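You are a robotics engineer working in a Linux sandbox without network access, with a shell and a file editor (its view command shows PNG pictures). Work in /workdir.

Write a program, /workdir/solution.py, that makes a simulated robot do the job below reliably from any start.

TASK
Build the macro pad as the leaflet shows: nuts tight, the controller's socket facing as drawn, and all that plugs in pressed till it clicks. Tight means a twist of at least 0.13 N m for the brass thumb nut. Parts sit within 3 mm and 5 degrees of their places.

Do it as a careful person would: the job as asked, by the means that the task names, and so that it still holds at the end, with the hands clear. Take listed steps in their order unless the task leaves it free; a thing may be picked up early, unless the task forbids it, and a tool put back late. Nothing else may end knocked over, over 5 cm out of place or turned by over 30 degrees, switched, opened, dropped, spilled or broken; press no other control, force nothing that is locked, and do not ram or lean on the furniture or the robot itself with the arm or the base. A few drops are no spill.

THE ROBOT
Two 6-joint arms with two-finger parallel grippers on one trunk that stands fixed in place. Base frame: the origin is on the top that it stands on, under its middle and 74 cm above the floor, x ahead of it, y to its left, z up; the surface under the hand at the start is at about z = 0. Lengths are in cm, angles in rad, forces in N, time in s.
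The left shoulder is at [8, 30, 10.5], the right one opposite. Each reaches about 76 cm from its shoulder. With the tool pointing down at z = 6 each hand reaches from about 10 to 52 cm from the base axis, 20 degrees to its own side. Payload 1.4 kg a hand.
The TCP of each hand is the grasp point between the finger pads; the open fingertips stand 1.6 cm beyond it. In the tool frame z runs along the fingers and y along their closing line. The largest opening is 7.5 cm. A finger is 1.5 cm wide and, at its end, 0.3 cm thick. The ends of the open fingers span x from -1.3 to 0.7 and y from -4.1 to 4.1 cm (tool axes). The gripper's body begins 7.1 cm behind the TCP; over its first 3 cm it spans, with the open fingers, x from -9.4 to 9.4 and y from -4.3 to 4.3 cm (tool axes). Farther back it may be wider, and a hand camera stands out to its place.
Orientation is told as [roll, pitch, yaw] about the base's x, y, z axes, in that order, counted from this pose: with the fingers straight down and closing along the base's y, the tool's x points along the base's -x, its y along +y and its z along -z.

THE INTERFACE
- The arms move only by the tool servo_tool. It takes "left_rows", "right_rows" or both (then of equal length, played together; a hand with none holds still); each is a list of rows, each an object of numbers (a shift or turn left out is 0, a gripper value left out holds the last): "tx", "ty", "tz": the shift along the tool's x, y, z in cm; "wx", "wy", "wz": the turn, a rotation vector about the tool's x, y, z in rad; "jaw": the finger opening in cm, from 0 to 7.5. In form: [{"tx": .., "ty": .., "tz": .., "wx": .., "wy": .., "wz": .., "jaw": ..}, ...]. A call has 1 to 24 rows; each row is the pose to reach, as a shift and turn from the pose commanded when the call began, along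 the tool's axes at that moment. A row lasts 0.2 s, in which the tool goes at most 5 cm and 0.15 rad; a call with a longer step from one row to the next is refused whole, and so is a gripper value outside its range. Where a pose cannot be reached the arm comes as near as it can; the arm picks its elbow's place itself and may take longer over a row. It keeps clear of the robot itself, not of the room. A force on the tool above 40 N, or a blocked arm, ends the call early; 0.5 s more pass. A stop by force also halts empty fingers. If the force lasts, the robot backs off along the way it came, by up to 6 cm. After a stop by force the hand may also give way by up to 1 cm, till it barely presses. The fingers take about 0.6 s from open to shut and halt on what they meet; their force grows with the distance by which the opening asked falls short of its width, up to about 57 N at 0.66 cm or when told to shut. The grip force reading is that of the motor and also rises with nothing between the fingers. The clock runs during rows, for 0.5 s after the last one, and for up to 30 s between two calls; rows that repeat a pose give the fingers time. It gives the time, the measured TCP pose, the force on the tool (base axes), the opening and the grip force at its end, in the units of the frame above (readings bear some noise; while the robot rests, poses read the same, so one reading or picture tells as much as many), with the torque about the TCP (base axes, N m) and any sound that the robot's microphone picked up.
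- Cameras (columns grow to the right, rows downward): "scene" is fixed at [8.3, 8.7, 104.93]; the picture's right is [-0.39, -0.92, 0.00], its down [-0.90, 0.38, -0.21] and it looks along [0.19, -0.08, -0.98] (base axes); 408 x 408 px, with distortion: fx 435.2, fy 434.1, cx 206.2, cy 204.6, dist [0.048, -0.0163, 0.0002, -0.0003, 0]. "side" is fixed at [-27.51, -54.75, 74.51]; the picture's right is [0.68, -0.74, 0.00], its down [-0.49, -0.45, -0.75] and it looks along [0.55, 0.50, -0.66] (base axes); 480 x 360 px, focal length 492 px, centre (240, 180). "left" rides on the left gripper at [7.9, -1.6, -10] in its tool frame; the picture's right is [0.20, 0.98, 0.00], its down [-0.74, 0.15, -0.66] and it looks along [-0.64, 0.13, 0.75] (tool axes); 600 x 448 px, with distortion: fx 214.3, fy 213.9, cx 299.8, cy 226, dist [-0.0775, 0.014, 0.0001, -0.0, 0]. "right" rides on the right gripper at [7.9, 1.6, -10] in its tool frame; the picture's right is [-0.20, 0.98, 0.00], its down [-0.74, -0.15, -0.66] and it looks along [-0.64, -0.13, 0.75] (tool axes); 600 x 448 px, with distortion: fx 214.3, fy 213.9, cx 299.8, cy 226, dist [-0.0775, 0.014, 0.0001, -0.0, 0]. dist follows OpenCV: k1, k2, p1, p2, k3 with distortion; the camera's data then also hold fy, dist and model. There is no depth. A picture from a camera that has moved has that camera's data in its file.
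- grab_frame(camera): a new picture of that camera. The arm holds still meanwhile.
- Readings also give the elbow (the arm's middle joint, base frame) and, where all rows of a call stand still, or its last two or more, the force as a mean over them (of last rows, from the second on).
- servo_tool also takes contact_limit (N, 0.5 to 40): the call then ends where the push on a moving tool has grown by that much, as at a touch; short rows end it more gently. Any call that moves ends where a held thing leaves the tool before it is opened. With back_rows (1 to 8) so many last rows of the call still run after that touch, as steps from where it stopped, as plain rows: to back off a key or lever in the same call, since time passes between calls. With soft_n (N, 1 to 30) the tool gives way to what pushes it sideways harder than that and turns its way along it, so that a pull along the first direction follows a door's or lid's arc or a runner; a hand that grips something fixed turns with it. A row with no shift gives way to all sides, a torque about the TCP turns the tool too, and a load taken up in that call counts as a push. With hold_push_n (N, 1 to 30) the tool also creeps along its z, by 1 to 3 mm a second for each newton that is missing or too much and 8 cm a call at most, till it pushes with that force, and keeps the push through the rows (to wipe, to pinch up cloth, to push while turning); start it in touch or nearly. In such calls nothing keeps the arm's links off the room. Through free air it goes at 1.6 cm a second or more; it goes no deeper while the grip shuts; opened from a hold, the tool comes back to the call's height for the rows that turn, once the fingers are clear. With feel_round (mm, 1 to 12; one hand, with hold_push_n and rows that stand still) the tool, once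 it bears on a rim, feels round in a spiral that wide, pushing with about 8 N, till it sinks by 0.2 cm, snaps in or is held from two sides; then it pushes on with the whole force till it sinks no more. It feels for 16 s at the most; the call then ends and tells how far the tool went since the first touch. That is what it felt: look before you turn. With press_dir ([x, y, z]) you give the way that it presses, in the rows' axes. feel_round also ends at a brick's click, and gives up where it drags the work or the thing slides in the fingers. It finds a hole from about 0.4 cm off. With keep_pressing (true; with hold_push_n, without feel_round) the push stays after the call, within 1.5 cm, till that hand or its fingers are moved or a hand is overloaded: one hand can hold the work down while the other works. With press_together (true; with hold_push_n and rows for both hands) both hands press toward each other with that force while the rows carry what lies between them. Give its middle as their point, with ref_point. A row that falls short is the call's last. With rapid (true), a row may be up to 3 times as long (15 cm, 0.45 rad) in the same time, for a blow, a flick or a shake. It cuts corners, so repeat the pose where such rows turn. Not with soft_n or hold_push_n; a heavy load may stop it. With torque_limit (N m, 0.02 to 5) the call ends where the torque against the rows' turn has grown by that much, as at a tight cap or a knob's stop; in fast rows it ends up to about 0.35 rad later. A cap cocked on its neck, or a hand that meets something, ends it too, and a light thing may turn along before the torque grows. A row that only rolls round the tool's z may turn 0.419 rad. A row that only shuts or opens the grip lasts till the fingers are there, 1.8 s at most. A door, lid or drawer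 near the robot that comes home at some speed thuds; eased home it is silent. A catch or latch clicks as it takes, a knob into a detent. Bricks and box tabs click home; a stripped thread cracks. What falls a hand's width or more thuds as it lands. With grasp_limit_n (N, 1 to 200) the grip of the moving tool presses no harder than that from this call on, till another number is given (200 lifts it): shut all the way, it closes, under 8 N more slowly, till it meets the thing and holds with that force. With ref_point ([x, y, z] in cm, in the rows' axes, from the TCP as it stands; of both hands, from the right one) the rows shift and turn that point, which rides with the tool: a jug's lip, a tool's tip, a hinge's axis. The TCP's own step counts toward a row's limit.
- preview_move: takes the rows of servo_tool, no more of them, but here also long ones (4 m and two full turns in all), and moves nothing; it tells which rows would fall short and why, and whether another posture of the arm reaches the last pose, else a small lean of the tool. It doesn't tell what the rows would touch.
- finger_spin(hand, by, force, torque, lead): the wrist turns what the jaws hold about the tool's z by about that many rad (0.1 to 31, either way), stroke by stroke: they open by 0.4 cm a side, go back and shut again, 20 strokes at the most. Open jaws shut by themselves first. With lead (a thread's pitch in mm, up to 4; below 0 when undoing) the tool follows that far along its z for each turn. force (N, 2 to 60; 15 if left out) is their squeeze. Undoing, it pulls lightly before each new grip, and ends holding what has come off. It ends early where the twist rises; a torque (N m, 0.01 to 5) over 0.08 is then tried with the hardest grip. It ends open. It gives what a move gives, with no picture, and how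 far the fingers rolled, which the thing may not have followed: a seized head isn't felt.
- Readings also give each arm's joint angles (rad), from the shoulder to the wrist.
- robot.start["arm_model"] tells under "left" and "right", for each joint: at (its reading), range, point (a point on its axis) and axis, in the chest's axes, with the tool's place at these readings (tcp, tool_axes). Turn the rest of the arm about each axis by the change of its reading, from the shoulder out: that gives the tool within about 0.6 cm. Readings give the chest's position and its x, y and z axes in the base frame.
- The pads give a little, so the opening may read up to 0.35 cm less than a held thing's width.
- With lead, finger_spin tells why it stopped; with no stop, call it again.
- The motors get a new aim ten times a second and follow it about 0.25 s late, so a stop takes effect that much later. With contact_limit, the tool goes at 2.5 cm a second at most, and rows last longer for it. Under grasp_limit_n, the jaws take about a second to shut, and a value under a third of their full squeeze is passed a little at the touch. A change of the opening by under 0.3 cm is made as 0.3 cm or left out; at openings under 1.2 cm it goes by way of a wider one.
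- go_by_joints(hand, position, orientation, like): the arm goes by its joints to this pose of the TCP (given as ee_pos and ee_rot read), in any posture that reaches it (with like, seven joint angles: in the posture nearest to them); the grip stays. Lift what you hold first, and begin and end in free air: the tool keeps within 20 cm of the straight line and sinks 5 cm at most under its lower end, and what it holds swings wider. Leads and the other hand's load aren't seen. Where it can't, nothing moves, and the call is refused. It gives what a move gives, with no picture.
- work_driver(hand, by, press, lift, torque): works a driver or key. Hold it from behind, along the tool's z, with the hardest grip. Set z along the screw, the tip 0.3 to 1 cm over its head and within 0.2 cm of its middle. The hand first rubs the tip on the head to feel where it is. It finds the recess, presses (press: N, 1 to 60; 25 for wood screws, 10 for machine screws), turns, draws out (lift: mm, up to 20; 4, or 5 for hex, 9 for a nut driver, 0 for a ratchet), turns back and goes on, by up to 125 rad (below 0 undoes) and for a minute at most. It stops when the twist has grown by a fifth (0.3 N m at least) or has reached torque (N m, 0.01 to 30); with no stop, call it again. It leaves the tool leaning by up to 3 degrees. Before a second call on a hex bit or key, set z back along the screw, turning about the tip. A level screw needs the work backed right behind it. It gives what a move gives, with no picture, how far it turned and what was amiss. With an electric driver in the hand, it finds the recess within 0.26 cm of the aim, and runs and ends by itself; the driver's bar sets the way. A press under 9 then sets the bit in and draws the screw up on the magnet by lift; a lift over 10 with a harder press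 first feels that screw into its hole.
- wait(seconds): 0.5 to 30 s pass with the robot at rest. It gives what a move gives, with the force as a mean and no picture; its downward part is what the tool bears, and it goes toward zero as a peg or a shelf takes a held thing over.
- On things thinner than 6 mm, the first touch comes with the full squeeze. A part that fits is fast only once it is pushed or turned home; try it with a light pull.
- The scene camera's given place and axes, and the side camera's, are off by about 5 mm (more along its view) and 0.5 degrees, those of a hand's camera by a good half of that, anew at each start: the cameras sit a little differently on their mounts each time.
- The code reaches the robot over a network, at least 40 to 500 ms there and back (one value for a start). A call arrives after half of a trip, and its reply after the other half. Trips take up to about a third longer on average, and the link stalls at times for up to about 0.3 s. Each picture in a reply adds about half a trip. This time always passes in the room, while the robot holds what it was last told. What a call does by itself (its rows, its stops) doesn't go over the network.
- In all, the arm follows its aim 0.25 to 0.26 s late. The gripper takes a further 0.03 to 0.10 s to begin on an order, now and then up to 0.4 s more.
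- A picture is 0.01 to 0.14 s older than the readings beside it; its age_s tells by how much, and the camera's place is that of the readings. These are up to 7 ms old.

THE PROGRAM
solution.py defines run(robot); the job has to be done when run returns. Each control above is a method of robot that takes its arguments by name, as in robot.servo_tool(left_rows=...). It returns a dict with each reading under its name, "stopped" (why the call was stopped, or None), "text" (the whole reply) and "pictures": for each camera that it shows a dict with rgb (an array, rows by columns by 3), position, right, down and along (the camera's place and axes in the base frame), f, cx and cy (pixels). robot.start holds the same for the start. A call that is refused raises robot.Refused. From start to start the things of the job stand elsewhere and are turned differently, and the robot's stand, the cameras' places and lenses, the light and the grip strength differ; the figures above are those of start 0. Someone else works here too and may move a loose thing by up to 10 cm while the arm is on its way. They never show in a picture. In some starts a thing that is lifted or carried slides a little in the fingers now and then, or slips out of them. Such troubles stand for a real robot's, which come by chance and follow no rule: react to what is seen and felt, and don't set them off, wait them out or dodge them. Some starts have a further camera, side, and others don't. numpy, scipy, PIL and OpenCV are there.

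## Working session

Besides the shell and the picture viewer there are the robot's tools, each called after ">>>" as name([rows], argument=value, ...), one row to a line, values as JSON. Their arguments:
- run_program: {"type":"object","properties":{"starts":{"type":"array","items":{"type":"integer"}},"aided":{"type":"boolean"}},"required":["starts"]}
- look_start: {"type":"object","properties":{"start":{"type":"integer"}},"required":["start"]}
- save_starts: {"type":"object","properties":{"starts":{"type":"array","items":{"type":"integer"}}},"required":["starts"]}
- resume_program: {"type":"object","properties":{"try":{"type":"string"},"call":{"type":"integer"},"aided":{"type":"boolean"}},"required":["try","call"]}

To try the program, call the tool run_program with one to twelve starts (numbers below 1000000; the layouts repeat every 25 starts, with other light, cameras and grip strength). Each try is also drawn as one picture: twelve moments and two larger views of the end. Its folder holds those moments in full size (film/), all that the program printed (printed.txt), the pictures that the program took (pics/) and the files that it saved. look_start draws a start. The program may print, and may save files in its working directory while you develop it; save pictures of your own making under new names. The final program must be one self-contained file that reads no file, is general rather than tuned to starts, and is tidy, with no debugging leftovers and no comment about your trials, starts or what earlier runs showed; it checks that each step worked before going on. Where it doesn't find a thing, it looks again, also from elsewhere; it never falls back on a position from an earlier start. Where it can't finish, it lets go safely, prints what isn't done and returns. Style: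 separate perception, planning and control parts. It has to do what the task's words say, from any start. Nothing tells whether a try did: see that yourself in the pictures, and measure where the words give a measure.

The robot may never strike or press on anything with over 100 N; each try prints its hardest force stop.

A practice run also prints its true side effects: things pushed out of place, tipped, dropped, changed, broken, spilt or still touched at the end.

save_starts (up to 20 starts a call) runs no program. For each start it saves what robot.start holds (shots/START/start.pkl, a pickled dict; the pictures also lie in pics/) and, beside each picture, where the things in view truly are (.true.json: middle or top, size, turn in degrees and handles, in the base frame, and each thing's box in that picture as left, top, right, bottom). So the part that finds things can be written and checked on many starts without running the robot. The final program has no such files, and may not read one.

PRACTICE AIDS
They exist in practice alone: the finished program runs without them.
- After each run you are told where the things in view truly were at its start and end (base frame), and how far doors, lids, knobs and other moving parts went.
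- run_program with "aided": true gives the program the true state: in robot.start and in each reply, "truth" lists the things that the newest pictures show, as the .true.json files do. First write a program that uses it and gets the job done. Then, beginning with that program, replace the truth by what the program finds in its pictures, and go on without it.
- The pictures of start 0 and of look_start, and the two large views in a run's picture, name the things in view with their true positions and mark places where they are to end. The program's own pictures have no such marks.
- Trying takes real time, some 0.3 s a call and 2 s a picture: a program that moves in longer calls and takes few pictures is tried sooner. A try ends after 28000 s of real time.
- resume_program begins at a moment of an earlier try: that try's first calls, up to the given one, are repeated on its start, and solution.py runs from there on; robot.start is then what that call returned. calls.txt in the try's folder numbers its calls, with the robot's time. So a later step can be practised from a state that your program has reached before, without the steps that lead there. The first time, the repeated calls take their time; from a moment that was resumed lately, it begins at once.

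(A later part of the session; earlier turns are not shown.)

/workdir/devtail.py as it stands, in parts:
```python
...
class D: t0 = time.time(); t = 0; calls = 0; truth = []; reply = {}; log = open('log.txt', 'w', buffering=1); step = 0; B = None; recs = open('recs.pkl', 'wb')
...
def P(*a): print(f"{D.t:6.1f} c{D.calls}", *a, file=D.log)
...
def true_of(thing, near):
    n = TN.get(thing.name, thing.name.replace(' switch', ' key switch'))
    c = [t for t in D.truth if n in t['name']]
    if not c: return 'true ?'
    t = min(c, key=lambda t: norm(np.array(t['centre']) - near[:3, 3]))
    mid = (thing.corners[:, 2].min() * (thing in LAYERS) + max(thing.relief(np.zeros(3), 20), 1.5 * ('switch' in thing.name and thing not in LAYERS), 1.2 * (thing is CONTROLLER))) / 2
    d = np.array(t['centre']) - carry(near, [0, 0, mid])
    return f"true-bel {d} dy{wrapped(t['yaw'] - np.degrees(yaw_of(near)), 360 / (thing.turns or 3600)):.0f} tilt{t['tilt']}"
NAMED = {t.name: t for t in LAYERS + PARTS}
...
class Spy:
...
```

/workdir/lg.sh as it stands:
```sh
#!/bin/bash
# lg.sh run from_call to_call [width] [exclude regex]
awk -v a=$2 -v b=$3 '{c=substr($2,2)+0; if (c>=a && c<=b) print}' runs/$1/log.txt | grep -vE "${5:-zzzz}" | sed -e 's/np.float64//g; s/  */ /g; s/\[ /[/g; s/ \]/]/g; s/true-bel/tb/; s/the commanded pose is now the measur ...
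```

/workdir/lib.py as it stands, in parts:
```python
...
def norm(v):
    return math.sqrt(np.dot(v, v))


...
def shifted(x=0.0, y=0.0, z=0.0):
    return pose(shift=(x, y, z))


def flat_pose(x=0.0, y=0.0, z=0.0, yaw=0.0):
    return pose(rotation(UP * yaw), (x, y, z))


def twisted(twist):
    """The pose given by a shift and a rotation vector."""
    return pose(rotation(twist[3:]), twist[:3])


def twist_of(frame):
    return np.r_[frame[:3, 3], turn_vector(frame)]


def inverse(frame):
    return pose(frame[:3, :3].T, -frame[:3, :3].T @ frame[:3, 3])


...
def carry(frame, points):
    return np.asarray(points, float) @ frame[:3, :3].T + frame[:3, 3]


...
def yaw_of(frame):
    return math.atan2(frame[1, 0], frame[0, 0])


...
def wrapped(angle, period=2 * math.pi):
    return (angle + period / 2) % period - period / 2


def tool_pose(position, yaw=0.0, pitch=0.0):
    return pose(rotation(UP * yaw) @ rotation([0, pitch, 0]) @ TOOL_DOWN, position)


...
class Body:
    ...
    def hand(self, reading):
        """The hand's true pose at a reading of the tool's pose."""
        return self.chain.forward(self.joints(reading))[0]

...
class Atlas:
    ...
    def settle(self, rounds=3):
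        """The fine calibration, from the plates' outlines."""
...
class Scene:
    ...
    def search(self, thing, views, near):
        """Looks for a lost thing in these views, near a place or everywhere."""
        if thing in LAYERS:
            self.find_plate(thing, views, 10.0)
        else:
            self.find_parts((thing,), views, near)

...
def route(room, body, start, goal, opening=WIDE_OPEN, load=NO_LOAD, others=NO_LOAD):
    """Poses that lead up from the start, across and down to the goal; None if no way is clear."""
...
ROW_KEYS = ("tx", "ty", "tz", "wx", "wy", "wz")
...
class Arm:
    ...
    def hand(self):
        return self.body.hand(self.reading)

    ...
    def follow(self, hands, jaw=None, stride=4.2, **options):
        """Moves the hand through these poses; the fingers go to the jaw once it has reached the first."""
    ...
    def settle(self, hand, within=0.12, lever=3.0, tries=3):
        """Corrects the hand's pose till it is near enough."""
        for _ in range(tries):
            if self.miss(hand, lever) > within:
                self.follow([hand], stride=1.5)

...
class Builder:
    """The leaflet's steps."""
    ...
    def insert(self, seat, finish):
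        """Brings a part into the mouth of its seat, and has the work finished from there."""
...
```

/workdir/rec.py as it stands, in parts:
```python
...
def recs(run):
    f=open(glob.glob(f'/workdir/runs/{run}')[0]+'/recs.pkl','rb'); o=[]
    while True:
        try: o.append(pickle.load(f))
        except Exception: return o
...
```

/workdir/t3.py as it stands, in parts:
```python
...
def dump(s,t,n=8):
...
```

```bash
cd /workdir; cat mkexp.sh; cat > tmp/exp6.py <<'EOF'
def run(robot):
    spy = Spy(robot); D.B = B = Builder(spy); H = B.handler; arm = H.right
    H.scene.table_end = -55
    data = []
    cmd = [arm.reading.copy()]
    old = arm.play
    def play(rows, **k):
        r = old(rows, **k)
        last = rows[-1]; tw = np.array([last.get(x, 0) for x in ROW_KEYS])
        cmd[0] = cmd[0] @ twisted(tw)
        data.append((cmd[0].copy(), arm.reading.copy(), D.reply['right_joint angles'], arm.fell_short, len(rows)))
        return r
    arm.play = play
    def err(h): 
        g = twist_of(inverse(h) @ arm.hand); d = arm.hand[:3, 3] - h[:3, 3]
        return f"{d} {np.degrees(g[3:]).round(1)}"
    for (x, y, yaw) in ((12.2, -16.9, 0.1), (18, -23, 0.4), (24, -18, 1.5), (26, -38, -1.5), (21, -8, 0), (38, -20, 0.3), (45, -35, 0)):
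        h = tool_pose([x, y, 8.0], yaw)
        for mode in 'abc':
            side = shifted(*(h[:3, 1] * 5), ) @ shifted(z=3) @ h
            way = route(H.room, arm.body, arm.hand, side)
            if way is None: side = shifted(*(-h[:3, 1] * 5)) @ shifted(z=3) @ h; way = route(H.room, arm.body, arm.hand, side)
            if way is None: P('no way', x, y); break
            arm.follow(way)
            out = []
            if mode == 'a':
                arm.follow([shifted(z=3) @ h, shifted(z=1.0) @ h], stride=2.0); out.append(err(shifted(z=1) @ h))
                arm.settle(shifted(z=0.6) @ h, 0.12, 9.0); out.append(err(shifted(z=.6) @ h))
                arm.follow([h], stride=0.4); out.append(err(h))
                arm.follow([shifted(z=-.5) @ h], stride=0.4); out.append(err(shifted(z=-.5) @ h))
            elif mode == 'b':
                arm.follow([shifted(z=3) @ h, shifted(z=1.8) @ h], stride=2.0); out.append(err(shifted(z=1.8) @ h))
                for z in (1.1, 0.5, 0, -.5):
                    arm.follow([shifted(z=z) @ h], stride=0.4); out.append(err(shifted(z=z) @ h))
            else:
                arm.follow([shifted(z=3) @ h, shifted(z=1.8) @ h], stride=2.0); out.append(err(shifted(z=1.8) @ h))
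                for z in (1.3, 0.9, 0.6, 0.3, 0, -.5):
                    arm.follow([shifted(z=z) @ h], stride=0.4); out.append(err(shifted(z=z) @ h))
            P((x, y, yaw), mode, *out)
    pickle.dump((data, arm.body.chain), open('data.pkl', 'wb'))
EOF
./mkexp.sh < tmp/exp6.py
```

```text
#!/bin/bash
# ./mkexp.sh < code  (code defines run(robot), with all of prog's names)
cd /workdir; ./build.sh || exit 1; d=/workdir/snap/$(date +%H%M%S); mkdir -p $d
(cat lib.py devtail.py; cat) > $d/prog.py
echo "import sys; sys.path.insert(0,'$d')
from prog import run" > solution.py; rm -f tmp/stop; cd tmp; python3 -c "import sys; sys.path.insert(0,'..'); import solution"
```

>>> run_program(starts=[23])

```text
start 23: the program ran to its end; ended at 170 s after 139 calls; force stops 0; side effects: none; picture: runs/044_start23/film.png
truly, at the start (base frame, cm): macro pad base middle [12.3, -16.9, 1.6], turned 178.0 degrees; cork sheet middle [40.0, -17.3, 1.3], turned -90.0 degrees; green circuit board middle [34.9, -45.2, 2.0], turned -92.0 degrees; white spacer middle [39.6, -41.5, 1.3], turned -90.0 degrees; macro pad switch plate middle [25.8, 4.6, 1.4], turned -98.0 degrees; orange top frame middle [39.6, 5.5, 1.4], turned -90.0 degrees; brass thumb nut middle [46.7, -41.6, 0.7], turned -172.0 degrees; brass thumb nut middle [30.3, -12.4, 0.7], turned 128.0 degrees; blue controller board middle [30.6, -24.5, 0.6], turned 168.0 degrees; small display middle [40.0, 8.5, 0.5], turned 1.0 degrees; red key switch middle [46.1, -45.3, 0.8], turned 163.0 degrees; yellow key switch middle [23.7, -31.8, 0.8], turned 170.0 degrees; green key switch middle [20.7, -43.3, 0.8], turned -180.0 degrees; blue key switch middle [24.4, -42.9, 0.8], turned -132.0 degrees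; red keycap middle [33.5, 4.3, 0.6], turned 103.0 degrees; yellow keycap middle [45.0, -1.2, 0.6], turned -43.0 degrees
truly, at the end (base frame, cm): macro pad base middle [12.3, -16.9, 1.6], turned 178.0 degrees; cork sheet middle [40.0, -17.3, 1.3], turned -90.0 degrees; green circuit board middle [34.9, -45.2, 2.0], turned -92.0 degrees; white spacer middle [39.6, -41.5, 1.3], turned -90.0 degrees; macro pad switch plate middle [25.8, 4.6, 1.4], turned -98.0 degrees; orange top frame middle [39.6, 5.5, 1.4], turned -90.0 degrees; brass thumb nut middle [46.7, -41.6, 0.7], turned -172.0 degrees; brass thumb nut middle [30.3, -12.4, 0.7], turned 128.0 degrees; blue controller board middle [30.6, -24.5, 0.6], turned 168.0 degrees; small display middle [40.0, 8.5, 0.5], turned 1.0 degrees; red key switch middle [46.1, -45.3, 0.8], turned 163.0 degrees; yellow key switch middle [23.7, -31.8, 0.8], turned 170.0 degrees; green key switch middle [20.7, -43.3, 0.8], turned -180.0 degrees; blue key switch middle [24.4, -42.9, 0.8], turned -132.0 degrees; red keycap middle [33.5, 4.3, 0.6], turned 103.0 degrees; yellow keycap middle [45.0, -1.2, 0.6], turned -43.0 degrees
```

```bash
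cd /workdir; d=$(ls -d runs/044*); sed -e 's/  */ /g; s/\[ /[/g; s/ \]/]/g' $d/log.txt | cut -c1-330
```

```text
 8.8 c6 (12.2, -16.9, 0.1) a [-0.14 -0.23 0.08] [0.1 -0. -0.3] [0.06 -0.04 -0.08] [-0. 0. 0.3] [-0.09 -0.02 0.] [0.1 -0. -0.2] [-0. 0.07 -0.03] [0.1 -0. -0.2]
 16.3 c12 (12.2, -16.9, 0.1) b [-0.15 -0.03 0.23] [0.3 0.2 0.2] [0.01 -0.1 0.07] [0.2 0.1 0.1] [-0. 0.07 -0.07] [-0.3 -0.3 -0.1] [-0.05 -0.04 -0.02] [0.2 0.3 0.2] [0.09 0.1 0.08] [-0.2 0. -0.]
 25.2 c20 (12.2, -16.9, 0.1) c [-0.11 -0.04 0.3] [0.3 0.3 0.1] [0.03 0.15 -0.04] [0.3 -0.1 -0.2] [0.03 -0.02 0.01] [-0. -0.1 -0.1] [-0.01 0. 0.02] [-0. -0.2 -0.2] [0.12 -0.01 0.06] [-0.1 0.1 0.3] [-0. 0. -0.04] [-0.1 0.1 -0.1] [0.04 0.04 0.1] [-0.2 0.1 -0.1]
 31.3 c25 (18, -23, 0.4) a [0.05 -0.08 0.21] [0.4 0. 0.] [-0.06 -0.03 0.] [-0.2 0.1 -0.1] [-0.02 0.01 0.02] [-0.2 0.1 0.] [-0.06 -0.01 0.01] [-0.2 0.1 -0.1]
 38.7 c31 (18, -23, 0.4) b [-0.13 0.08 0.24] [0.2 0.3 -0.] [0.03 -0.07 0.02] [0.3 0. 0.4] [0.01 -0.07 0.02] [0.2 0. 0.] [0.02 0.02 -0.01] [0.2 -0.1 -0.2] [-0.09 0.05 -0.06] [-0.1 0. -0.3]
 47.4 c39 (18, -23, 0.4) c [-0.03 -0.06 0.26] [-0. 0.4 0.] [-0. -0.07 -0.03] [0. 0.2 -0.1] [-0.04 -0.02 0.06] [-0. -0.1 -0.1] [-0.05 0.01 0.06] [-0.1 -0.2 -0.2] [0.09 0.07 -0.04] [0.2 -0.1 0.2] [-0.05 0. -0.05] [-0.2 0.2 0.1] [0.01 0.05 0.01] [0.1 0. 0.1]
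 54.7 c44 (24, -18, 1.5) a [-0.06 0.12 0.26] [0.1 0.1 -0.6] [0.01 -0.1 -0.02] [-0.2 -0.1 0.1] [-0. -0.11 0.01] [-0.1 -0.1 0.1] [-0.12 0.02 0.04] [0.2 0.3 0.1]
 62.2 c50 (24, -18, 1.5) b [-0.17 -0.08 0.1] [0.1 -0.1 -0.1] [-0.02 0. 0.02] [-0. -0.1 -0.1] [-0. -0.07 -0.01] [-0. -0. 0.1] [0.06 0.05 0.07] [0.1 -0.1 -0.1] [-0.11 -0.07 0.04] [-0.4 0.4 -0.1]
 70.7 c58 (24, -18, 1.5) c [-0.3 -0.18 0.09] [-0.2 0.2 0.1] [-0.01 0.02 -0.06] [-0.2 0.2 0.1] [-0. -0.05 -0.15] [-0. -0. 0.2] [0.03 0.09 0.08] [0.2 -0.1 0.1] [0.04 0. -0.06] [0.2 -0.2 -0.2] [-0.05 0. 0.06] [-0.3 0.2 -0.2] [-0.01 -0.02 0.08] [-0.2 0.2 -0.1]
 81.4 c64 (26, -38, -1.5) a [-0.14 0.07 0.34] [-0.3 0.1 0.6] [0.01 -0.09 0.02] [-0.3 -0. 0.1] [-0.02 0.1 -0.14] [0.5 -0. -0.3] [0.08 -0.03 0.05] [-0. -0.1 -0.1]
 88.8 c70 (26, -38, -1.5) b [0.07 0.16 0.24] [0.2 0.5 0.5] [0.02 0. -0.13] [-0.1 0.3 -0.1] [-0.01 -0.04 0.17] [-0. -0.1 -0.1] [0.06 -0.05 0.02] [-0.1 -0.2 -0.1] [-0.15 0.05 -0.03] [0.1 -0. -0.1]
 97.6 c78 (26, -38, -1.5) c [0.04 0.06 0.15] [0.5 0.3 -0.1] [-0.08 -0.03 -0.05] [0.3 0.2 -0.1] [-0.01 -0.05 -0.05] [-0.3 -0.2 -0.1] [0.02 -0.09 0.17] [-0.3 -0.2 0.3] [0.08 0.07 -0.06] [-0.1 -0.1 -0.1] [-0.05 0.03 -0.02] [0.3 0.2 0.1] [0.01 0.01 0.03] [0.2 0.2 -0.1]
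 105.6 c83 (21, -8, 0) a [0.05 0.02 0.12] [0.2 -0.2 -0.2] [0.01 -0.11 0.] [0.2 0.2 -0.] [0.2 0.09 0.09] [-0. 0. -0.] [-0.05 -0.05 -0.22] [-0. 0. -0.1]
 113.0 c89 (21, -8, 0) b [-0.3 0.02 0.14] [0.6 0.5 0.2] [0.07 -0.01 0.03] [-0.1 0. -0.1] [0.02 -0.02 0.07] [-0.1 -0. 0.2] [0.03 0.09 0.12] [-0.3 -0.2 0.1] [-0. 0.03 -0.04] [-0. 0. -0.2]
 121.8 c97 (21, -8, 0) c [-0.04 0.01 -0.01] [0.5 0.5 0.2] [-0.07 0.05 -0.06] [0.2 -0.1 0.] [0.05 -0.02 0.11] [-0. 0. 0.2] [-0. 0.02 0.04] [-0.1 -0.1 -0.] [0.07 -0.02 -0.01] [-0.2 -0.2 0.2] [-0.11 -0.05 0.] [0.2 0. 0.] [0.12 0.12 0.12] [-0.1 -0.1 0.1]
 130.1 c104 (38, -20, 0.3) a [-0.22 0.18 -0.16] [0.1 0.5 -0.3] [-0.03 -0.08 -0.07] [-0. 0.2 0.] [0.13 0.07 0.17] [-0.1 -0.3 -0.1] [-0.09 -0.04 -0.07] [-0. 0. -0.]
 137.3 c110 (38, -20, 0.3) b [-0.2 0.09 0.08] [0.1 0.7 0.2] [-0.03 0.07 -0.06] [0.1 0.2 0.3] [-0.03 -0.06 -0.3] [0.1 -0. -0.2] [0.08 -0.05 0.18] [0.1 -0.2 -0.2] [-0.01 -0.03 0.19] [0.1 -0.1 0.2]
 146.0 c118 (38, -20, 0.3) c [0.06 0.14 0.23] [-0.2 0.2 0.3] [-0.07 0.05 -0.15] [-0.1 0.4 -0.3] [-0. -0.04 -0.02] [0. 0.3 -0.2] [-0.08 0.04 -0.03] [0.1 -0.1 -0.1] [0.09 0.01 0.15] [0. -0.6 0.1] [-0. 0.03 0.17] [0. -0.2 0.1] [-0.04 -0.07 0.07] [0. -0.1 0.1]
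 154.3 c125 (45, -35, 0) a [0.01 -0.08 -0.26] [0.2 0.9 -0.1] [-0. -0.05 0.02] [-0.1 -0.1 0.2] [0.15 0.09 0.45] [0.1 -0.3 -0.2] [-0.07 0.09 -0.23] [-0.4 0.2 0.]
 161.4 c131 (45, -35, 0) b [-0.08 0.15 -0.07] [0.1 0.6 0.1] [-0.03 0.08 -0.2] [0.1 0.5 0.1] [-0.11 -0.13 -0.16] [-0.2 0.5 0.2] [0.06 -0.04 0.06] [-0. -0.2 -0.1] [0.04 -0.02 0.12] [-0. -0.4 -0.2]
 170.3 c139 (45, -35, 0) c [-0.13 0.19 0.31] [0.2 0.2 0.2] [0.14 -0.01 0.09] [0.2 -0.3 -0.2] [-0. -0.04 -0.13] [0.1 0.2 -0.2] [-0.05 0.01 -0.03] [-0.1 -0.1 0.1] [0.08 0.01 0.24] [-0. -0.1 -0.1] [-0.11 -0.01 -0.21] [-0.1 0.4 0.] [0.17 0.01 0.25] [0.1 -0.3 -0.2]
```

```bash
cd /workdir; cat rec.py | head -30; cat > tmp/b1.py <<'EOF'
import sys; sys.path.insert(0,'/workdir')
from rec import *
run=sys.argv[1]
for r in recs(run):
    if int(sys.argv[2]) <= r['call'] <= int(sys.argv[3]):
        t=[t for t in r['truth'] if 'pad base' in t['name']]
        if t and r['pad'] is not None: print(r['call'], r['where'], np.round(t[0]['centre'],2), t[0]['yaw'], 'bel', r['pad'][:2,3].round(2), round(np.degrees(yaw_of(r['pad'])),1))
EOF
python3 tmp/b1.py 042_start23 34 146; echo;  ./lg.sh 042_start17 130 260 170 "in hand|taken" | head -40
```

```text
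from lib import *
from dev import *
np.set_printoptions(suppress=True,linewidth=200,precision=2)
NAMED={t.name:t for t in LAYERS+PARTS}; NAMED.update({f'{p.name}#{i}': t for p in PARTS for i, t in enumerate(p.toppled)})
def recs(run):
    f=open(glob.glob(f'/workdir/runs/{run}')[0]+'/recs.pkl','rb'); o=[]
    while True:
        try: o.append(pickle.load(f))
        except Exception: return o
def start(s): return pickle.load(open(f'/workdir/shots/{s%25}/start.pkl','rb'))
def views_of(run, s, calibrated=True):
    """Views of a dev run, rebuilt from its pictures and records"""
    d=glob.glob(f'/workdir/runs/{run}')[0]; R=recs(run); S=start(s)
    fs=sorted((f[:-4] for f in glob.glob(d+'/pics/*.png') if not f.split('/')[-1].startswith('000')),key=lambda f:int(f.split('/')[-1].split('_')[0]))
    B={k:Body(k,S) for k in ('left','right')}; out=[]
    class Lazy:
        def __len__(s): return min(len(R),len(fs))
        def __getitem__(s,i):
            if i>=len(s): raise IndexError
            r=R[i]; b=Body(r['side'],S); b.errors=r['errors']; b.mount=r['mount']; assert fs[i].endswith(r['side'])
            v=View(loadpic(fs[i]),b,r['reading'],r['opening'],r['balls'],r['table']); v.rec=r; v.file=fs[i]; return v
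    return Lazy()
36 take [ 12.3 -16.9   1.6] 178.0 bel [ 12.25 -16.88] 177.9
46 take [ 12.3 -16.9   1.6] 178.0 bel [ 12.24 -16.88] 177.9
48 look_past [ 12.3 -16.9   1.6] 178.0 bel [ 12.24 -16.88] 177.9
56 is_threaded [ 12.3 -16.9   1.6] 178.0 bel [ 12.38 -16.76] 177.8
60 lower [ 12.3 -16.9   1.6] 178.0 bel [ 12.37 -16.76] 177.8
62 take [ 12.3 -16.9   1.6] 178.0 bel [ 12.27 -16.87] 177.9
75 take [ 12.3 -16.9   1.6] 178.0 bel [ 12.27 -16.87] 177.9
78 look_past [ 12.3 -16.9   1.6] 178.0 bel [ 12.27 -16.87] 177.9
87 is_threaded [ 12.3 -16.9   1.6] 178.0 bel [ 12.14 -16.73] 178.0
92 lower [ 12.3 -16.9   1.6] 178.0 bel [ 12.14 -16.72] 178.0
94 take [ 12.3 -16.9   1.6] 178.0 bel [ 12.13 -16.84] 178.0
105 take [ 12.3 -16.9   1.6] 178.0 bel [ 12.58 -16.98] 177.5
107 look_past [ 12.3 -16.9   1.6] 178.0 bel [ 12.38 -16.87] 177.5
115 is_threaded [ 12.3 -16.9   1.6] 178.0 bel [ 12.39 -16.77] 177.8
118 lower [ 12.3 -16.9   1.6] 178.0 bel [ 12.41 -16.73] 177.9
120 take [ 12.3 -16.9   1.6] 178.0 bel [ 12.39 -16.85] 178.0
131 take [ 12.3 -16.9   1.6] 178.0 bel [ 12.39 -16.85] 178.0
133 look_past [ 12.3 -16.9   1.6] 178.0 bel [ 12.39 -16.85] 178.0
141 is_threaded [ 12.3 -16.9   1.6] 178.0 bel [ 12.45 -16.76] 178.0
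143 is_threaded [ 12.3 -16.9   1.6] 178.0 bel [ 12.45 -16.77] 178.1

 197.0 c132 laid True 216/224 [-0. 0.07 0.1 -0.15 0.1 0.07] tb [0.1 0.23 0.03] dy-0 tilt0
 197.0 c132 ===== 5 lay the switch plate (real 423 s, cpu 23)
 197.0 c132 take switch plate [23.86 -14.62 1.51] y-90 t0.0 right cost 0.0 yaw 180 at [0. 0. 0.91] pitch 0 fit=True touch=False
 204.5 c135 confirm [-0.04 0.01 0.01 0.23 0.09 0.05] tb [0.33 0.08 0.03] dy-1 tilt0 []
 220.2 c148 pad 98/100 good=True [0. 0.02 -0.11 0.]
 224.9 c153 thread True (0, 0) [0.07 -0.01 0.77 0.18 0.06 0.22] w5.58 gf18.4 F[0.2, -0.8, 0.2]
 228.0 c157 laid True 246/254 [0.12 0.09 0.13 -0.2 0.11 0.23] tb [0.12 0.28 0.11] dy-0 tilt0
 228.0 c157 ===== 6 lay the top frame (real 497 s, cpu 24)
 228.0 c157 take top frame [39.31 -14.55 1.5] y91 t0.3 right cost 0.2 yaw 0 at [0. 0. 0.91] pitch 0 fit=True touch=False
 235.7 c160 confirm [0.19 0.04 0. -0.22 0.23 -0.07] tb [0.32 -0.14 0.05] dy-1 tilt0 []
 249.5 c175 pad 159/183 good=True [0. 0. -0.11 -0.01]
 260.4 c181 wiggle [-0.3 -0.33 0.03 -1.25 0.57 0.16] w5.55 gf13.9 F[-0.7, 0.0, 2.0]
 265.8 c182 wiggle [-0.2 -0.18 0.02 -1.08 0.61 -0.07] w5.55 gf13.8 F[-1.3, 0.1, 2.7]
 267.0 c183 thread False (0, 0) [-0.31 -0.18 2.88 -0.39 0.6 -0.06] w5.55 gf14.2 F[0.7, -0.2, -1.0]
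 268.4 c185 pad 165/193 good=True [0.09 -0. -0.13 0.13]
 279.3 c191 wiggle [-0.34 -0.26 0.02 -1. 0.79 0.41] w5.55 gf13.9 F[-1.5, -0.9, 4.1]
 284.7 c192 wiggle [-0.3 -0.21 0.01 -0.89 1.01 0.08] w5.55 gf14.3 F[-0.5, 1.5, 4.0]
 285.9 c193 thread False (0, 0) [-0.35 -0.06 2.82 0.08 0.95 0.18] w5.55 gf14.5 F[-0.2, 0.7, 0.0]
 287.3 c195 pad 165/193 good=True [0.06 -0.01 -0.16 0.09]
 298.2 c201 wiggle [-0.22 -0.26 0.04 -1.16 1.06 0.06] w5.55 gf13.6 F[-0.4, 0.0, 3.5]
 303.6 c202 wiggle [-0.27 -0.14 0.03 -1.23 1.65 -0.41] w5.55 gf14.3 F[-2.0, 0.6, 3.9]
 304.8 c203 thread False (0.2, 0) [-0.16 -0.03 2.74 -0.09 1.24 -0.19] w5.55 gf14.0 F[-0.9, -0.4, -2.0]
 306.2 c205 pad 168/194 good=True [-0.07 0.02 -0.16 -0.09]
 316.3 c210 wiggle [-0.57 -0.23 0.02 -1.14 0.96 -0.42] w5.55 gf14.3 F[-0.8, -0.2, 2.5]
 321.7 c211 wiggle [-0.42 -0.1 0.01 -1.15 1.35 -0.85] w5.55 gf14.4 F[-1.5, 0.9, 5.5]
 322.9 c212 thread False (-0.2, 0) [-0.47 -0.03 2.62 -0.07 0.75 -0.56] w5.55 gf14.1 F[-1.0, 0.7, -1.4]
 324.3 c214 pad 164/193 good=True [-0.06 0.01 -0.11 -0.04]
 329.3 c219 thread True (0, 0.2) [-0.07 0.09 0.62 0.01 -0.23 -0.12] w5.55 gf13.8 F[0.3, -0.2, 1.2]
 331.6 c222 laid True 220/238 [0.01 0.11 0.23 -0.08 0.48 -0.06] tb [0.1 0.24 0.11] dy-0 tilt0
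 331.6 c222 ===== 7 look for the small parts (real 758 s, cpu 27)
 393.7 c252 tour 14 views
 393.7 c252 table -75.0 -1 leaflet 51.0
 393.7 c252 plates top [26.58 -38.41 2.05] y83 t0.2 n13;
 393.7 c252 finds yellow switch 0.97 [19. -32.]; knob 0.93 [28. -52.]; blue keycap 0.93 [32. -13.]; green keycap 0.93 [22. -61.]; display 0.91 [17. -61.]; red switch 0.91
 393.7 c252 ===== 8 start the first nut (real 828 s, cpu 35)
 393.7 c252 take nut [33.71 -6.92 0.] y1 t0.0 right cost 0.1 yaw 60 at [0. 0. 1.96] pitch 0 fit=True touch=False
 400.9 c254 confirm [0.13 0.12 0. 0. 0. 0.] tb [0.16 0.1 0.05] dy-0 tilt0 ['ut 0.89', 'ut 0.77']
```

```bash
cd /workdir; cat > tmp/b2.py <<'EOF'
import sys; sys.path.insert(0,'/workdir')
from rec import *
for d in sorted(glob.glob('runs/042_*')):
    R=recs(d.split('/')[1]); R=[r for r in R if r['step'] in (5,6,7)]
    last={}
    for r in R:
        for t in r['truth']: last[t['name']]=t
        if r['step']==7: break
    b=last.get('macro pad base')
    if not b: continue
    F=flat_pose(*b['centre'],np.radians(b['yaw']))
    print(d[9:], *[f"{n.split()[-2][:5]} {carry(inverse(F),np.array(t['centre']))[:2].round(2)} {wrapped(t['yaw']-b['yaw'],180):.0f}" for n,t in last.items() if any(k in n for k in ('cork','circuit','spacer','switch plate','top frame')) and norm(np.array(t['centre'][:2])-b['centre'][:2])<2])
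EOF
python3 tmp/b2.py; ./lg.sh 042_start23 131 140; sed -n '131,140p' runs/042_start23/calls.txt | cut -c1-200
```

```text
start0 cork [ 0. -0.] 0 circu [0.1  0.02] 0 white [ 0. -0.] 0 switc [ 0. -0.] 0 top [ 0. -0.] 0
start1 cork [0. 0.] 0 circu [0. 0.] 0 white [0. 0.] 0 switc [0. 0.] 0 top [0. 0.] 0
start10 cork [ 0.1 -0. ] 0 circu [ 0.1 -0. ] 0 white [0. 0.] 1 switc [0.  0.1] 0 top [0. 0.] 0
start13 cork [-0.05 -0.09] 0 circu [-0.05 -0.09] 0 white [ 0.09 -0.05] 0 switc [ 0. -0.] 0 top [ 0. -0.] 0
start16 cork [0. 0.] 0 circu [0. 0.] 0 white [ 0.05 -0.08] 0 switc [0. 0.] 0 top [0. 0.] 0
start17 cork [0. 0.] 0 circu [0. 0.] 0 white [0. 0.] 0 switc [0. 0.] 0 top [0.1  0.01] 0
start2 cork [-0.  0.] 0 circu [-0.  0.] 0 white [-0.  0.] 0 switc [-0.  0.] 0 top [-0.1   0.01] 0
start21 cork [0. 0.] 0 circu [-0.01 -0.1 ] 0 white [0. 0.] 0 switc [0. 0.] 0 top [0. 0.] 0
start23 cork [0.09 0.11] 0 circu [0. 0.] 0 white [0. 0.] 0 switc [-0.11  1.6 ] -6
start4 cork [0. 0.] 0 circu [0. 0.] 0 white [-0.1   0.03] 0 switc [0. 0.] 0 top [-0.1   0.03] 0
start6 cork [0. 0.] 0 circu [0. 0.] 0 white [0. 0.] 1 switc [0. 0.] 0 top [ 0.01 -0.1 ] 0
start9 cork [0. 0.] 0 circu [0. 0.] 0 white [0. 0.] 0 switc [0. 0.] 0 top [0. 0.] 0
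 208.4 c131 in hand ok 185/212 [-0.01 -0.02 0.01 0.33 -0.15 -0.04] tb [-0.07 -0.03 -0.03] dy1 tilt1
 208.4 c131 taken w5.59 gf13.7 F[0.7, 0.3, -0.8] held [0.06 0.02 0.03 0.33 0.15 0.04] tb [-0.07 -0.03 -0.03] dy1 tilt1
 212.1 c133 in hand ok 195/212 [-0. 0. 0.01 0.29 0.05 -0.03] tb [-0.18 -0.04 -0.01] dy-0 tilt0
 212.1 c133 pad 74/75 good=True [-0.01 -0.01 -0.04 0.01]
 223.5 c139 wiggle [0.11 0.49 -0.54 0.55 0.04 1.61] w5.59 gf13.9 F[-1.0, 0.6, -1.3]
131 208.6 s grab_frame
132 212.1 s servo_tool
133 212.3 s grab_frame
134 214.1 s servo_tool
135 215.0 s servo_tool
136 215.9 s servo_tool
137 216.7 s servo_tool
138 218.0 s servo_tool
139 223.5 s servo_tool
140 224.6 s servo_tool
```

```bash
cd /workdir; for s in 6 9 21; do echo "## $s"; n=$(grep -n "TOP False" runs/042_start$s/log.txt | tail -1 | cut -d: -f1); sed -n "$((n-14)),$((n+5))p" runs/042_start$s/log.txt | sed -e 's/np.float64//g; s/  */ /g; s/\[ /[/g; s/ \]/]/g; s/true-bel/tb/' | cut -c1-190; done
```

```text
## 6
1224.6 c757 home True [-0.07 0.18 0.03] w1.67 gf55.2 F[0.6, 0.2, 5.1] tb [-0.02 -0.2 0.18] dy-0 tilt1
1227.1 c759 ===== 20 plug in the green keycap (real 2235 s, cpu 61)
1227.1 c759 take green keycap [44.31 -3.67 0.] y16 t0.0 right cost 0.3 yaw -90 at [0. 0. 1.91] pitch 0 fit=True touch=False
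1232.6 c761 confirm [0.1 0.05 0. 0. 0. -0.81] true ? ['ap 0.96']
1245.0 c772 closed w1.65 gf54.7 F[0.2, -0.1, -0.1] [-0.07 0.02 0.01 -0.03 0.11 -0.21]
1246.8 c774 in hand ok 17/17 [-0.1 -0.01 -0. 0. 0. -0.] true ?
1246.8 c774 taken w1.65 gf54.9 F[-1.6, -1.0, -0.5] held [-0.01 -0.03 0.02 0. 0. 0.] true ?
1253.0 c776 in hand ok 16/17 [0. 0.02 0. -0. -0. 0.] true ?
1253.0 c776 pad 136/169 good=True [-0.15 0.02 -0.11 0.]
1259.0 c782 in hand ok 14/17 [0. -0.05 0. -0. -0. 0.] true ?
1259.0 c782 pad 117/153 good=True [-0.02 -0.04 -0.16 0.16]
1259.0 c782 rim [-0.99 0.84 0.33] held moved [-0.57 -0.18 0.89] w1.65 gf55.2 F[0.5, 0.0, 5.9] true ? yaw 180
1261.8 c783 seek True 1 [0.06 -0.02 -0.11]
1267.9 c787 home False [0.11 0.45 -0.51] w1.65 gf55.1 F[-0.9, -0.6, 8.3] true ?
1279.7 c796 TOP False [-0.76 0.68 0.21] w0.55 gf0.3 F[-1.7, 0.6, 9.7] true ?
1287.8 c804 TROUBLE something beside the green keycap is in the fingers' way ['attempt', 'plug', 'insert', 'press_home', 'close_on']
1287.8 c804 fingers [24.52 -18. 5.08] y-92 t179.8 w2.62 gf0.1 F[-0.7, 0.4, 10.3]
1289.1 c806 search green keycap 1 views: None
1315.6 c815 tour 3 views
1315.6 c815 search green keycap 3 views: None
## 9
1146.4 c746 GAVE UP
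1146.4 c746 ===== 18 plug in the red keycap (real 2041 s, cpu 136)
1147.8 c748 take red keycap [13.67 -8.27 0.] y14 t0.0 right cost 0.3 yaw 0 at [0. 0. 1.91] pitch 0 fit=True touch=False
1152.0 c750 confirm [-0.08 -0.14 0. 0. 0. 0.43] tb [0.17 0.02 0.06] dy-1 tilt0 ['ap 0.99']
1159.3 c757 closed w1.65 gf55.0 F[-0.4, 0.0, 0.9] [-0.07 -0.08 0.12 0.42 -0.01 0.12]
1160.9 c759 in hand ok 18/18 [-0.02 -0.01 0. -0. -0. 0.] tb [0.15 0.17 0.02] dy-0 tilt0
1160.9 c759 taken w1.65 gf55.4 F[0.3, -1.0, -0.5] held [-0.06 -0.01 0.12 0. -0. -0.] tb [0.15 0.16 0.02] dy-0 tilt0
1164.8 c761 in hand ok 17/18 [0.01 -0.01 -0.01 -0. 0. 0.] tb [0.21 -0.02 -0.11] dy0 tilt0
1164.8 c761 pad 127/135 good=True [-0.04 0.09 -0.04 -0.05]
1168.6 c765 in hand ok 16/18 [-0. 0.03 -0. -0. 0. 0.] tb [0.28 -0.07 0.06] dy-0 tilt0
1168.6 c765 pad 105/120 good=False [0.08 0.03 -0.14 -0.19]
1168.6 c765 rim [0.24 0.34 0.33] held moved [0.46 0.13 -0.72] w1.65 gf55.1 F[-0.3, -0.2, 0.0] tb [0.4 0.38 -0.65] dy-0 tilt0 yaw 180
1175.0 c768 seek True 3 [0.03 0.03 0.33] [-0.13 -0.01 0.24] W0.06
1180.8 c772 home False [0.09 0.12 0.03] w1.65 gf55.3 F[-1.5, -1.1, 8.5] tb [0.42 0.42 -0.55] dy0 tilt0
1191.8 c781 TOP False [0.7 -0.03 0.89] w0.52 gf0.1 F[-1.8, 1.0, 9.8] tb [0.57 1.04 -1.41] dy0 tilt1
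1202.4 c791 TROUBLE the fingers have missed the red keycap ['attempt', 'plug', 'insert', 'press_home', 'close_on']
1202.4 c791 fingers [24.19 -14.86 4.44] y-90 t179.9 w0.0 gf26.8 F[-0.4, -0.2, -0.6]
1204.8 c794 search red keycap 1 views: None
1226.5 c802 tour 3 views
1226.5 c802 search red keycap 3 views: None
## 21
1304.9 c799 put [29.93 6.94 0.] y40 t0.0 tb [-0.13 -0.04 0.06] dy-0 tilt0
1304.9 c799 search yellow keycap 1 views: [29.81 7.04 0.] y39 t0.0 tb [-0.01 -0.14 0.06] dy1 tilt0
1304.9 c799 take yellow keycap [29.81 7.04 0.] y39 t0.0 right cost 0.3 yaw -90 at [0. 0. 1.91] pitch 0 fit=True touch=False
1315.0 c802 confirm [-0.06 -0.24 0. 0. 0. 2.01] tb [-0.11 0.09 0.06] dy-1 tilt0 ['ap 0.98']
1326.4 c812 closed w1.68 gf56.9 F[-0.2, 0.7, 0.2] [-0.04 -0.11 0.25 0.25 -0.24 -0.21]
1328.2 c814 in hand ok 18/18 [0.04 -0.01 0.01 -0. -0. 0.] tb [0.08 0.12 0.06] dy-1 tilt0
1328.2 c814 taken w1.68 gf56.9 F[-3.1, -2.2, -0.7] held [-0.01 0.09 0.24 -0. -0. -0.] tb [0.08 0.12 0.06] dy-1 tilt0
1333.6 c816 in hand ok 18/18 [0.01 0.01 -0. -0. 0. 0.] tb [0.06 0.05 0.02] dy-0 tilt1
1333.6 c816 pad 116/144 good=True [-0.07 -0. -0.05 0.17]
1337.8 c820 in hand NO 8/18 [-0.01 -0. 0. -0. -0. 0.] tb [0.03 0.07 0.03] dy-0 tilt0
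1337.8 c820 pad 102/127 good=True [-0.02 0.01 -0.04 0.13]
1337.8 c820 rim [-0.17 0.15 0.33] held moved [0.25 0.06 -0.38] w1.68 gf56.7 F[1.1, 0.1, 0.5] tb [-0.01 -0.17 -0.34] dy-0 tilt0 yaw -0
1349.2 c825 seek True 5 [-0.14 0.05 0.31] [-0. -0.16 0.29] [-0.08 -0.03 0.34] [0.01 -0.13 0.22] W-0.28
1355.5 c829 home False [-0.14 -0.05 -0.27] w1.68 gf56.9 F[-0.9, -2.0, 7.5] tb [0.01 -0.11 -0.34] dy-0 tilt2
1367.7 c838 TOP False [-0.51 0.19 0.76] w0.56 gf0.0 F[-1.3, -2.2, 8.3] tb [-0.12 -0.5 -1.37] dy-0 tilt0
1379.5 c848 TROUBLE the fingers have missed the yellow keycap ['attempt', 'plug', 'insert', 'press_home', 'close_on']
1379.5 c848 fingers [25.4 -17.94 4.47] y94 t179.9 w0.0 gf20.5 F[0.2, 0.8, -0.1]
1382.0 c851 search yellow keycap 1 views: None
1403.5 c859 tour 3 views
1403.5 c859 search yellow keycap#0 3 views: [22.24 19.3 0.] y87 t0.0 tb [3.56 -37.3 1.76] dy7 tilt0
```

```bash
cd /workdir; cat > tmp/f1.py <<'EOF'
import sys,glob,re,numpy as np
np.set_printoptions(suppress=True,precision=2,linewidth=200)
A=lambda s:np.array([float(x) for x in s.split()])
rows=[]
for d in sorted(glob.glob(f'runs/{sys.argv[1]}_*'),key=lambda d:int(d.split('start')[1])):
    name=None; pads=[]; 
    for l in open(d+'/log.txt'):
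        m=re.search(r'===== \d+ (.*) \(real',l)
        if m: name=m[1].split()[-1]
        m=re.search(r'  pad .*good=(\w+) \[(.*)\]',l)
        if m: pads.append((m[1],A(m[2])))
        m=re.search(r'taken .*held \[(.*?)\]',l)
        if m: held=A(m[1])
        m=re.search(r'  rim \[(.*?)\] held moved \[(.*?)\].*yaw (-?\d+)',l)
        if m: rim,mv,yaw=A(m[1]),A(m[2]),int(m[3])
        m=re.search(r'seek (True|False) (\d+)(.*)',l)
        if m:
            h=[A(x) for x in re.findall(r'\[(.*?)\]',m[3])]
            zs=[x[2]-rim[2] for x in h[:-1]]
            rows.append((name,d.split('start')[1],mv[2],pads[-1][1][2],held[2],yaw,len(h),m[1][0],h[-1][:2] if h else rim[:2],np.median(zs) if zs else np.nan))
for n in ('nut','controller','display','switch','keycap','knob'):
    print(n, '(start err padz heldz yaw hops found hopz)')
    print('; '.join(f"{r[1]} {r[2]:.2f} {r[3]:.2f} {r[4]:.2f} {r[5]} {r[6]}{'' if r[7]=='T' else 'X'} {r[8][0]:.2f},{r[8][1]:.2f} {'' if np.isnan(r[9]) else round(r[9],2)}" for r in rows if r[0]==n))
EOF
python3 tmp/f1.py 042
```

```text
nut (start err padz heldz yaw hops found hopz)
0 0.07 -0.05 0.08 120 1 -0.07,0.14 ; 0 -0.05 -0.05 -0.01 136 1 -0.14,0.12 ; 1 -0.04 0.02 0.01 -49 3 0.08,-0.03 -0.02; 1 -0.05 0.05 0.05 -5 1 0.01,-0.00 ; 2 0.20 -0.25 0.15 156 1 -0.02,0.12 ; 2 0.21 -0.28 0.15 121 1 -0.03,0.13 ; 4 0.16 -0.23 -0.00 -23 1 0.10,-0.00 ; 4 0.17 -0.26 0.31 50 1 0.03,0.12 ; 6 0.14 -0.18 0.15 -136 2 -0.06,-0.04 -0.01; 6 0.11 -0.16 0.03 -173 1 -0.08,-0.06 ; 9 0.15 -0.17 -0.01 -137 6 -0.08,-0.16 -0.01; 9 0.16 -0.14 0.10 -177 1 -0.11,-0.05 ; 10 0.01 -0.08 0.13 -114 5 -0.07,-0.16 -0.01; 10 0.05 -0.06 0.07 -131 1 -0.03,-0.04 ; 13 -0.06 -0.20 -0.18 -154 11 -0.24,-0.17 0.0; 13 0.15 -0.20 -0.13 142 2 -0.14,0.01 0.01; 16 -0.01 -0.07 -0.00 -31 0 -0.00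,0.09 ; 16 0.00 -0.05 0.07 4 1 0.01,0.11 ; 17 0.12 -0.15 0.05 -41 2 0.01,-0.03 0.02; 17 0.10 -0.09 0.09 1 1 0.03,0.01 ; 21 0.07 -0.06 0.10 -144 3 -0.05,-0.16 -0.02; 21 0.05 -0.08 0.07 175 1 -0.00,-0.07 
controller (start err padz heldz yaw hops found hopz)
0 0.06 -0.04 -0.07 91 1 0.01,0.02 ; 1 0.13 -0.01 0.04 -90 11 0.18,-0.13 0.0; 2 0.24 -0.31 -0.04 90 9 0.06,0.25 0.02; 4 -0.17 -0.24 -0.08 -90 5 -0.03,0.13 0.34; 6 0.22 -0.22 -0.06 90 14X 0.23,0.04 0.01; 6 -0.03 -0.21 -0.06 92 10 0.19,0.03 0.02; 9 0.12 -0.17 -0.03 90 1 -0.00,0.04 ; 10 0.03 -0.08 -0.10 -90 4 0.08,-0.14 0.0; 16 0.10 -0.12 -0.02 -90 1 -0.09,0.02 ; 17 0.13 -0.12 -0.07 -90 1 0.02,0.03 ; 21 0.42 -0.17 -0.07 90 1 0.03,-0.14 ; 21 -0.17 -0.16 -0.07 92 14X 0.07,0.16 -0.03; 21 0.46 -0.16 -0.07 88 4 0.21,-0.06 0.0; 21 0.13 -0.16 -0.05 90 1 0.13,-0.09 
display (start err padz heldz yaw hops found hopz)
0 -0.18 -0.03 0.07 0 1 -0.06,-0.05 ; 1 0.05 -0.07 0.19 180 6 -0.07,-0.20 0.03; 1 -0.22 -0.05 0.19 -178 14 -0.15,-0.02 0.01; 2 0.19 -0.32 0.23 0 10 0.36,0.07 0.03; 4 0.14 -0.26 0.29 0 14X -0.02,0.13 0.01; 4 0.01 -0.28 0.29 2 14X -0.07,0.28 0.02; 4 -0.02 -0.26 0.29 -2 14X 0.06,-0.04 0.02; 6 0.14 -0.18 -0.01 -180 3 -0.02,-0.03 0.01; 9 -0.05 -0.15 0.06 -180 1 -0.09,-0.06 ; 10 -0.04 -0.10 0.14 -180 2 0.05,-0.10 -0.01; 16 0.05 -0.08 0.16 0 2 0.01,0.03 -0.02; 17 0.04 -0.10 0.14 0 4 0.11,0.12 0.01; 21 -0.07 -0.12 0.06 -180 4 0.02,-0.24 0.03
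switch (start err padz heldz yaw hops found hopz)
0 0.02 -0.03 0.12 0 1 -0.18,-0.02 ; 0 -0.00 -0.03 -0.02 0 4 -0.05,-0.10 -0.02; 0 0.02 -0.07 0.08 0 4 -0.13,0.00 0.0; 0 -0.07 -0.04 -0.03 0 4 -0.06,-0.10 -0.01; 1 -0.12 0.01 0.02 0 2 0.09,0.14 -0.01; 1 -0.10 -0.01 0.10 0 4 0.21,-0.01 0.0; 1 -0.05 0.01 0.08 0 1 0.14,0.01 ; 1 0.02 0.02 0.10 0 1 -0.05,0.02 ; 2 0.36 -0.28 0.17 0 14X -0.24,-0.10 0.01; 2 0.01 -0.27 0.17 2 1 0.09,0.05 ; 2 0.21 -0.26 0.16 0 8 0.23,-0.02 0.0; 2 0.06 -0.27 -0.00 0 9 -0.10,-0.05 0.0; 2 0.13 -0.25 0.03 0 2 0.15,-0.06 -0.02; 4 0.10 -0.25 0.04 0 3 0.05,-0.02 -0.01; 4 0.19 -0.24 -0.00 0 1 0.15,-0.00 ; 4 0.11 -0.25 0.05 0 4 -0.01,0.05 0.0; 4 0.16 -0.23 0.14 0 1 0.13,-0.01 ; 6 0.14 -0.16 0.01 180 1 -0.09,-0.04 ; 6 0.04 -0.16 -0.06 -180 1 -0.02,0.00 ; 6 0.07 -0.18 0.00 -180 1 -0.03,0.01 ; 6 0.09 -0.13 0.04 0 2 0.03,-0.06 0.0; 9 0.11 -0.11 0.09 -180 2 -0.05,-0.06 -0.03; 9 0.10 -0.13 0.20 180 1 -0.06,-0.01 ; 10 -0.03 -0.09 -0.02 180 2 -0.08,-0.01 -0.02; 10 -0.01 -0.09 0.05 -180 1 -0.06,0.04 ; 10 0.01 -0.06 0.08 -180 1 -0.05,0.03 ; 10 -0.04 -0.07 0.05 -180 1 0.01,-0.03 ; 16 0.01 -0.08 0.01 0 1 -0.05,0.02 ; 16 -0.03 -0.06 0.07 0 2 0.00,0.08 -0.02; 16 -0.00 -0.05 0.15 0 1 -0.02,0.08 ; 16 -0.02 -0.04 0.02 0 2 -0.07,0.02 0.0; 17 0.01 -0.10 0.09 0 14X 0.09,0.17 0.01; 17 0.03 -0.15 0.09 2 5 0.15,0.06 0.01; 17 -0.03 -0.11 0.02 0 2 0.05,0.05 -0.04; 21 0.05 -0.07 0.12 -180 2 -0.00,-0.08 -0.02; 21 -0.00 -0.07 -0.06 0 2 0.04,-0.14 -0.01; 21 0.06 -0.08 0.15 0 1 -0.03,-0.04 
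keycap (start err padz heldz yaw hops found hopz)
0 -0.05 -0.05 0.22 0 1 -0.06,-0.04 ; 0 -0.12 -0.07 0.11 0 1 -0.09,-0.08 ; 0 -0.04 -0.06 -0.00 0 1 -0.10,0.01 ; 0 -0.03 -0.07 0.10 0 1 -0.10,-0.07 ; 1 0.03 -0.00 0.18 0 1 0.03,0.03 ; 1 -0.09 -0.03 0.14 0 1 0.09,-0.01 ; 2 0.01 -0.25 0.08 0 1 0.18,0.03 ; 2 0.17 -0.27 0.19 0 1 0.19,-0.04 ; 2 -0.15 -0.29 0.11 0 14X 0.08,-0.04 0.04; 2 0.20 -0.28 0.11 2 1 0.26,-0.02 ; 6 0.10 -0.20 0.14 -180 1 -0.11,-0.01 ; 6 0.07 -0.17 0.07 180 1 -0.03,0.18 ; 6 0.89 -0.16 0.02 180 1 0.06,-0.02 ; 9 -0.72 -0.14 0.12 180 2 -0.13,-0.01 0.0; 10 -0.01 -0.12 -0.00 -180 1 -0.07,0.08 ; 10 -0.00 -0.09 0.06 -180 1 -0.13,0.04 ; 10 -0.03 -0.10 -0.11 -180 1 -0.06,0.04 ; 10 0.01 -0.09 0.25 -180 1 -0.10,-0.03 ; 16 0.03 -0.10 0.07 0 1 -0.00,0.06 ; 16 -0.04 -0.06 0.25 0 1 -0.03,0.03 ; 16 -0.01 -0.08 0.07 0 1 -0.04,0.03 ; 16 -0.04 -0.07 -0.07 0 1 0.16,0.06 ; 21 0.02 -0.10 0.07 -180 1 -0.07,-0.10 ; 21 -0.38 -0.04 0.24 0 4 0.01,-0.13 -0.02
knob (start err padz heldz yaw hops found hopz)
10 -0.05 -0.07 0.01 -180 4 -0.01,-0.11 -0.19; 16 -0.03 -0.04 0.03 0 2 0.21,0.04 -0.12
```

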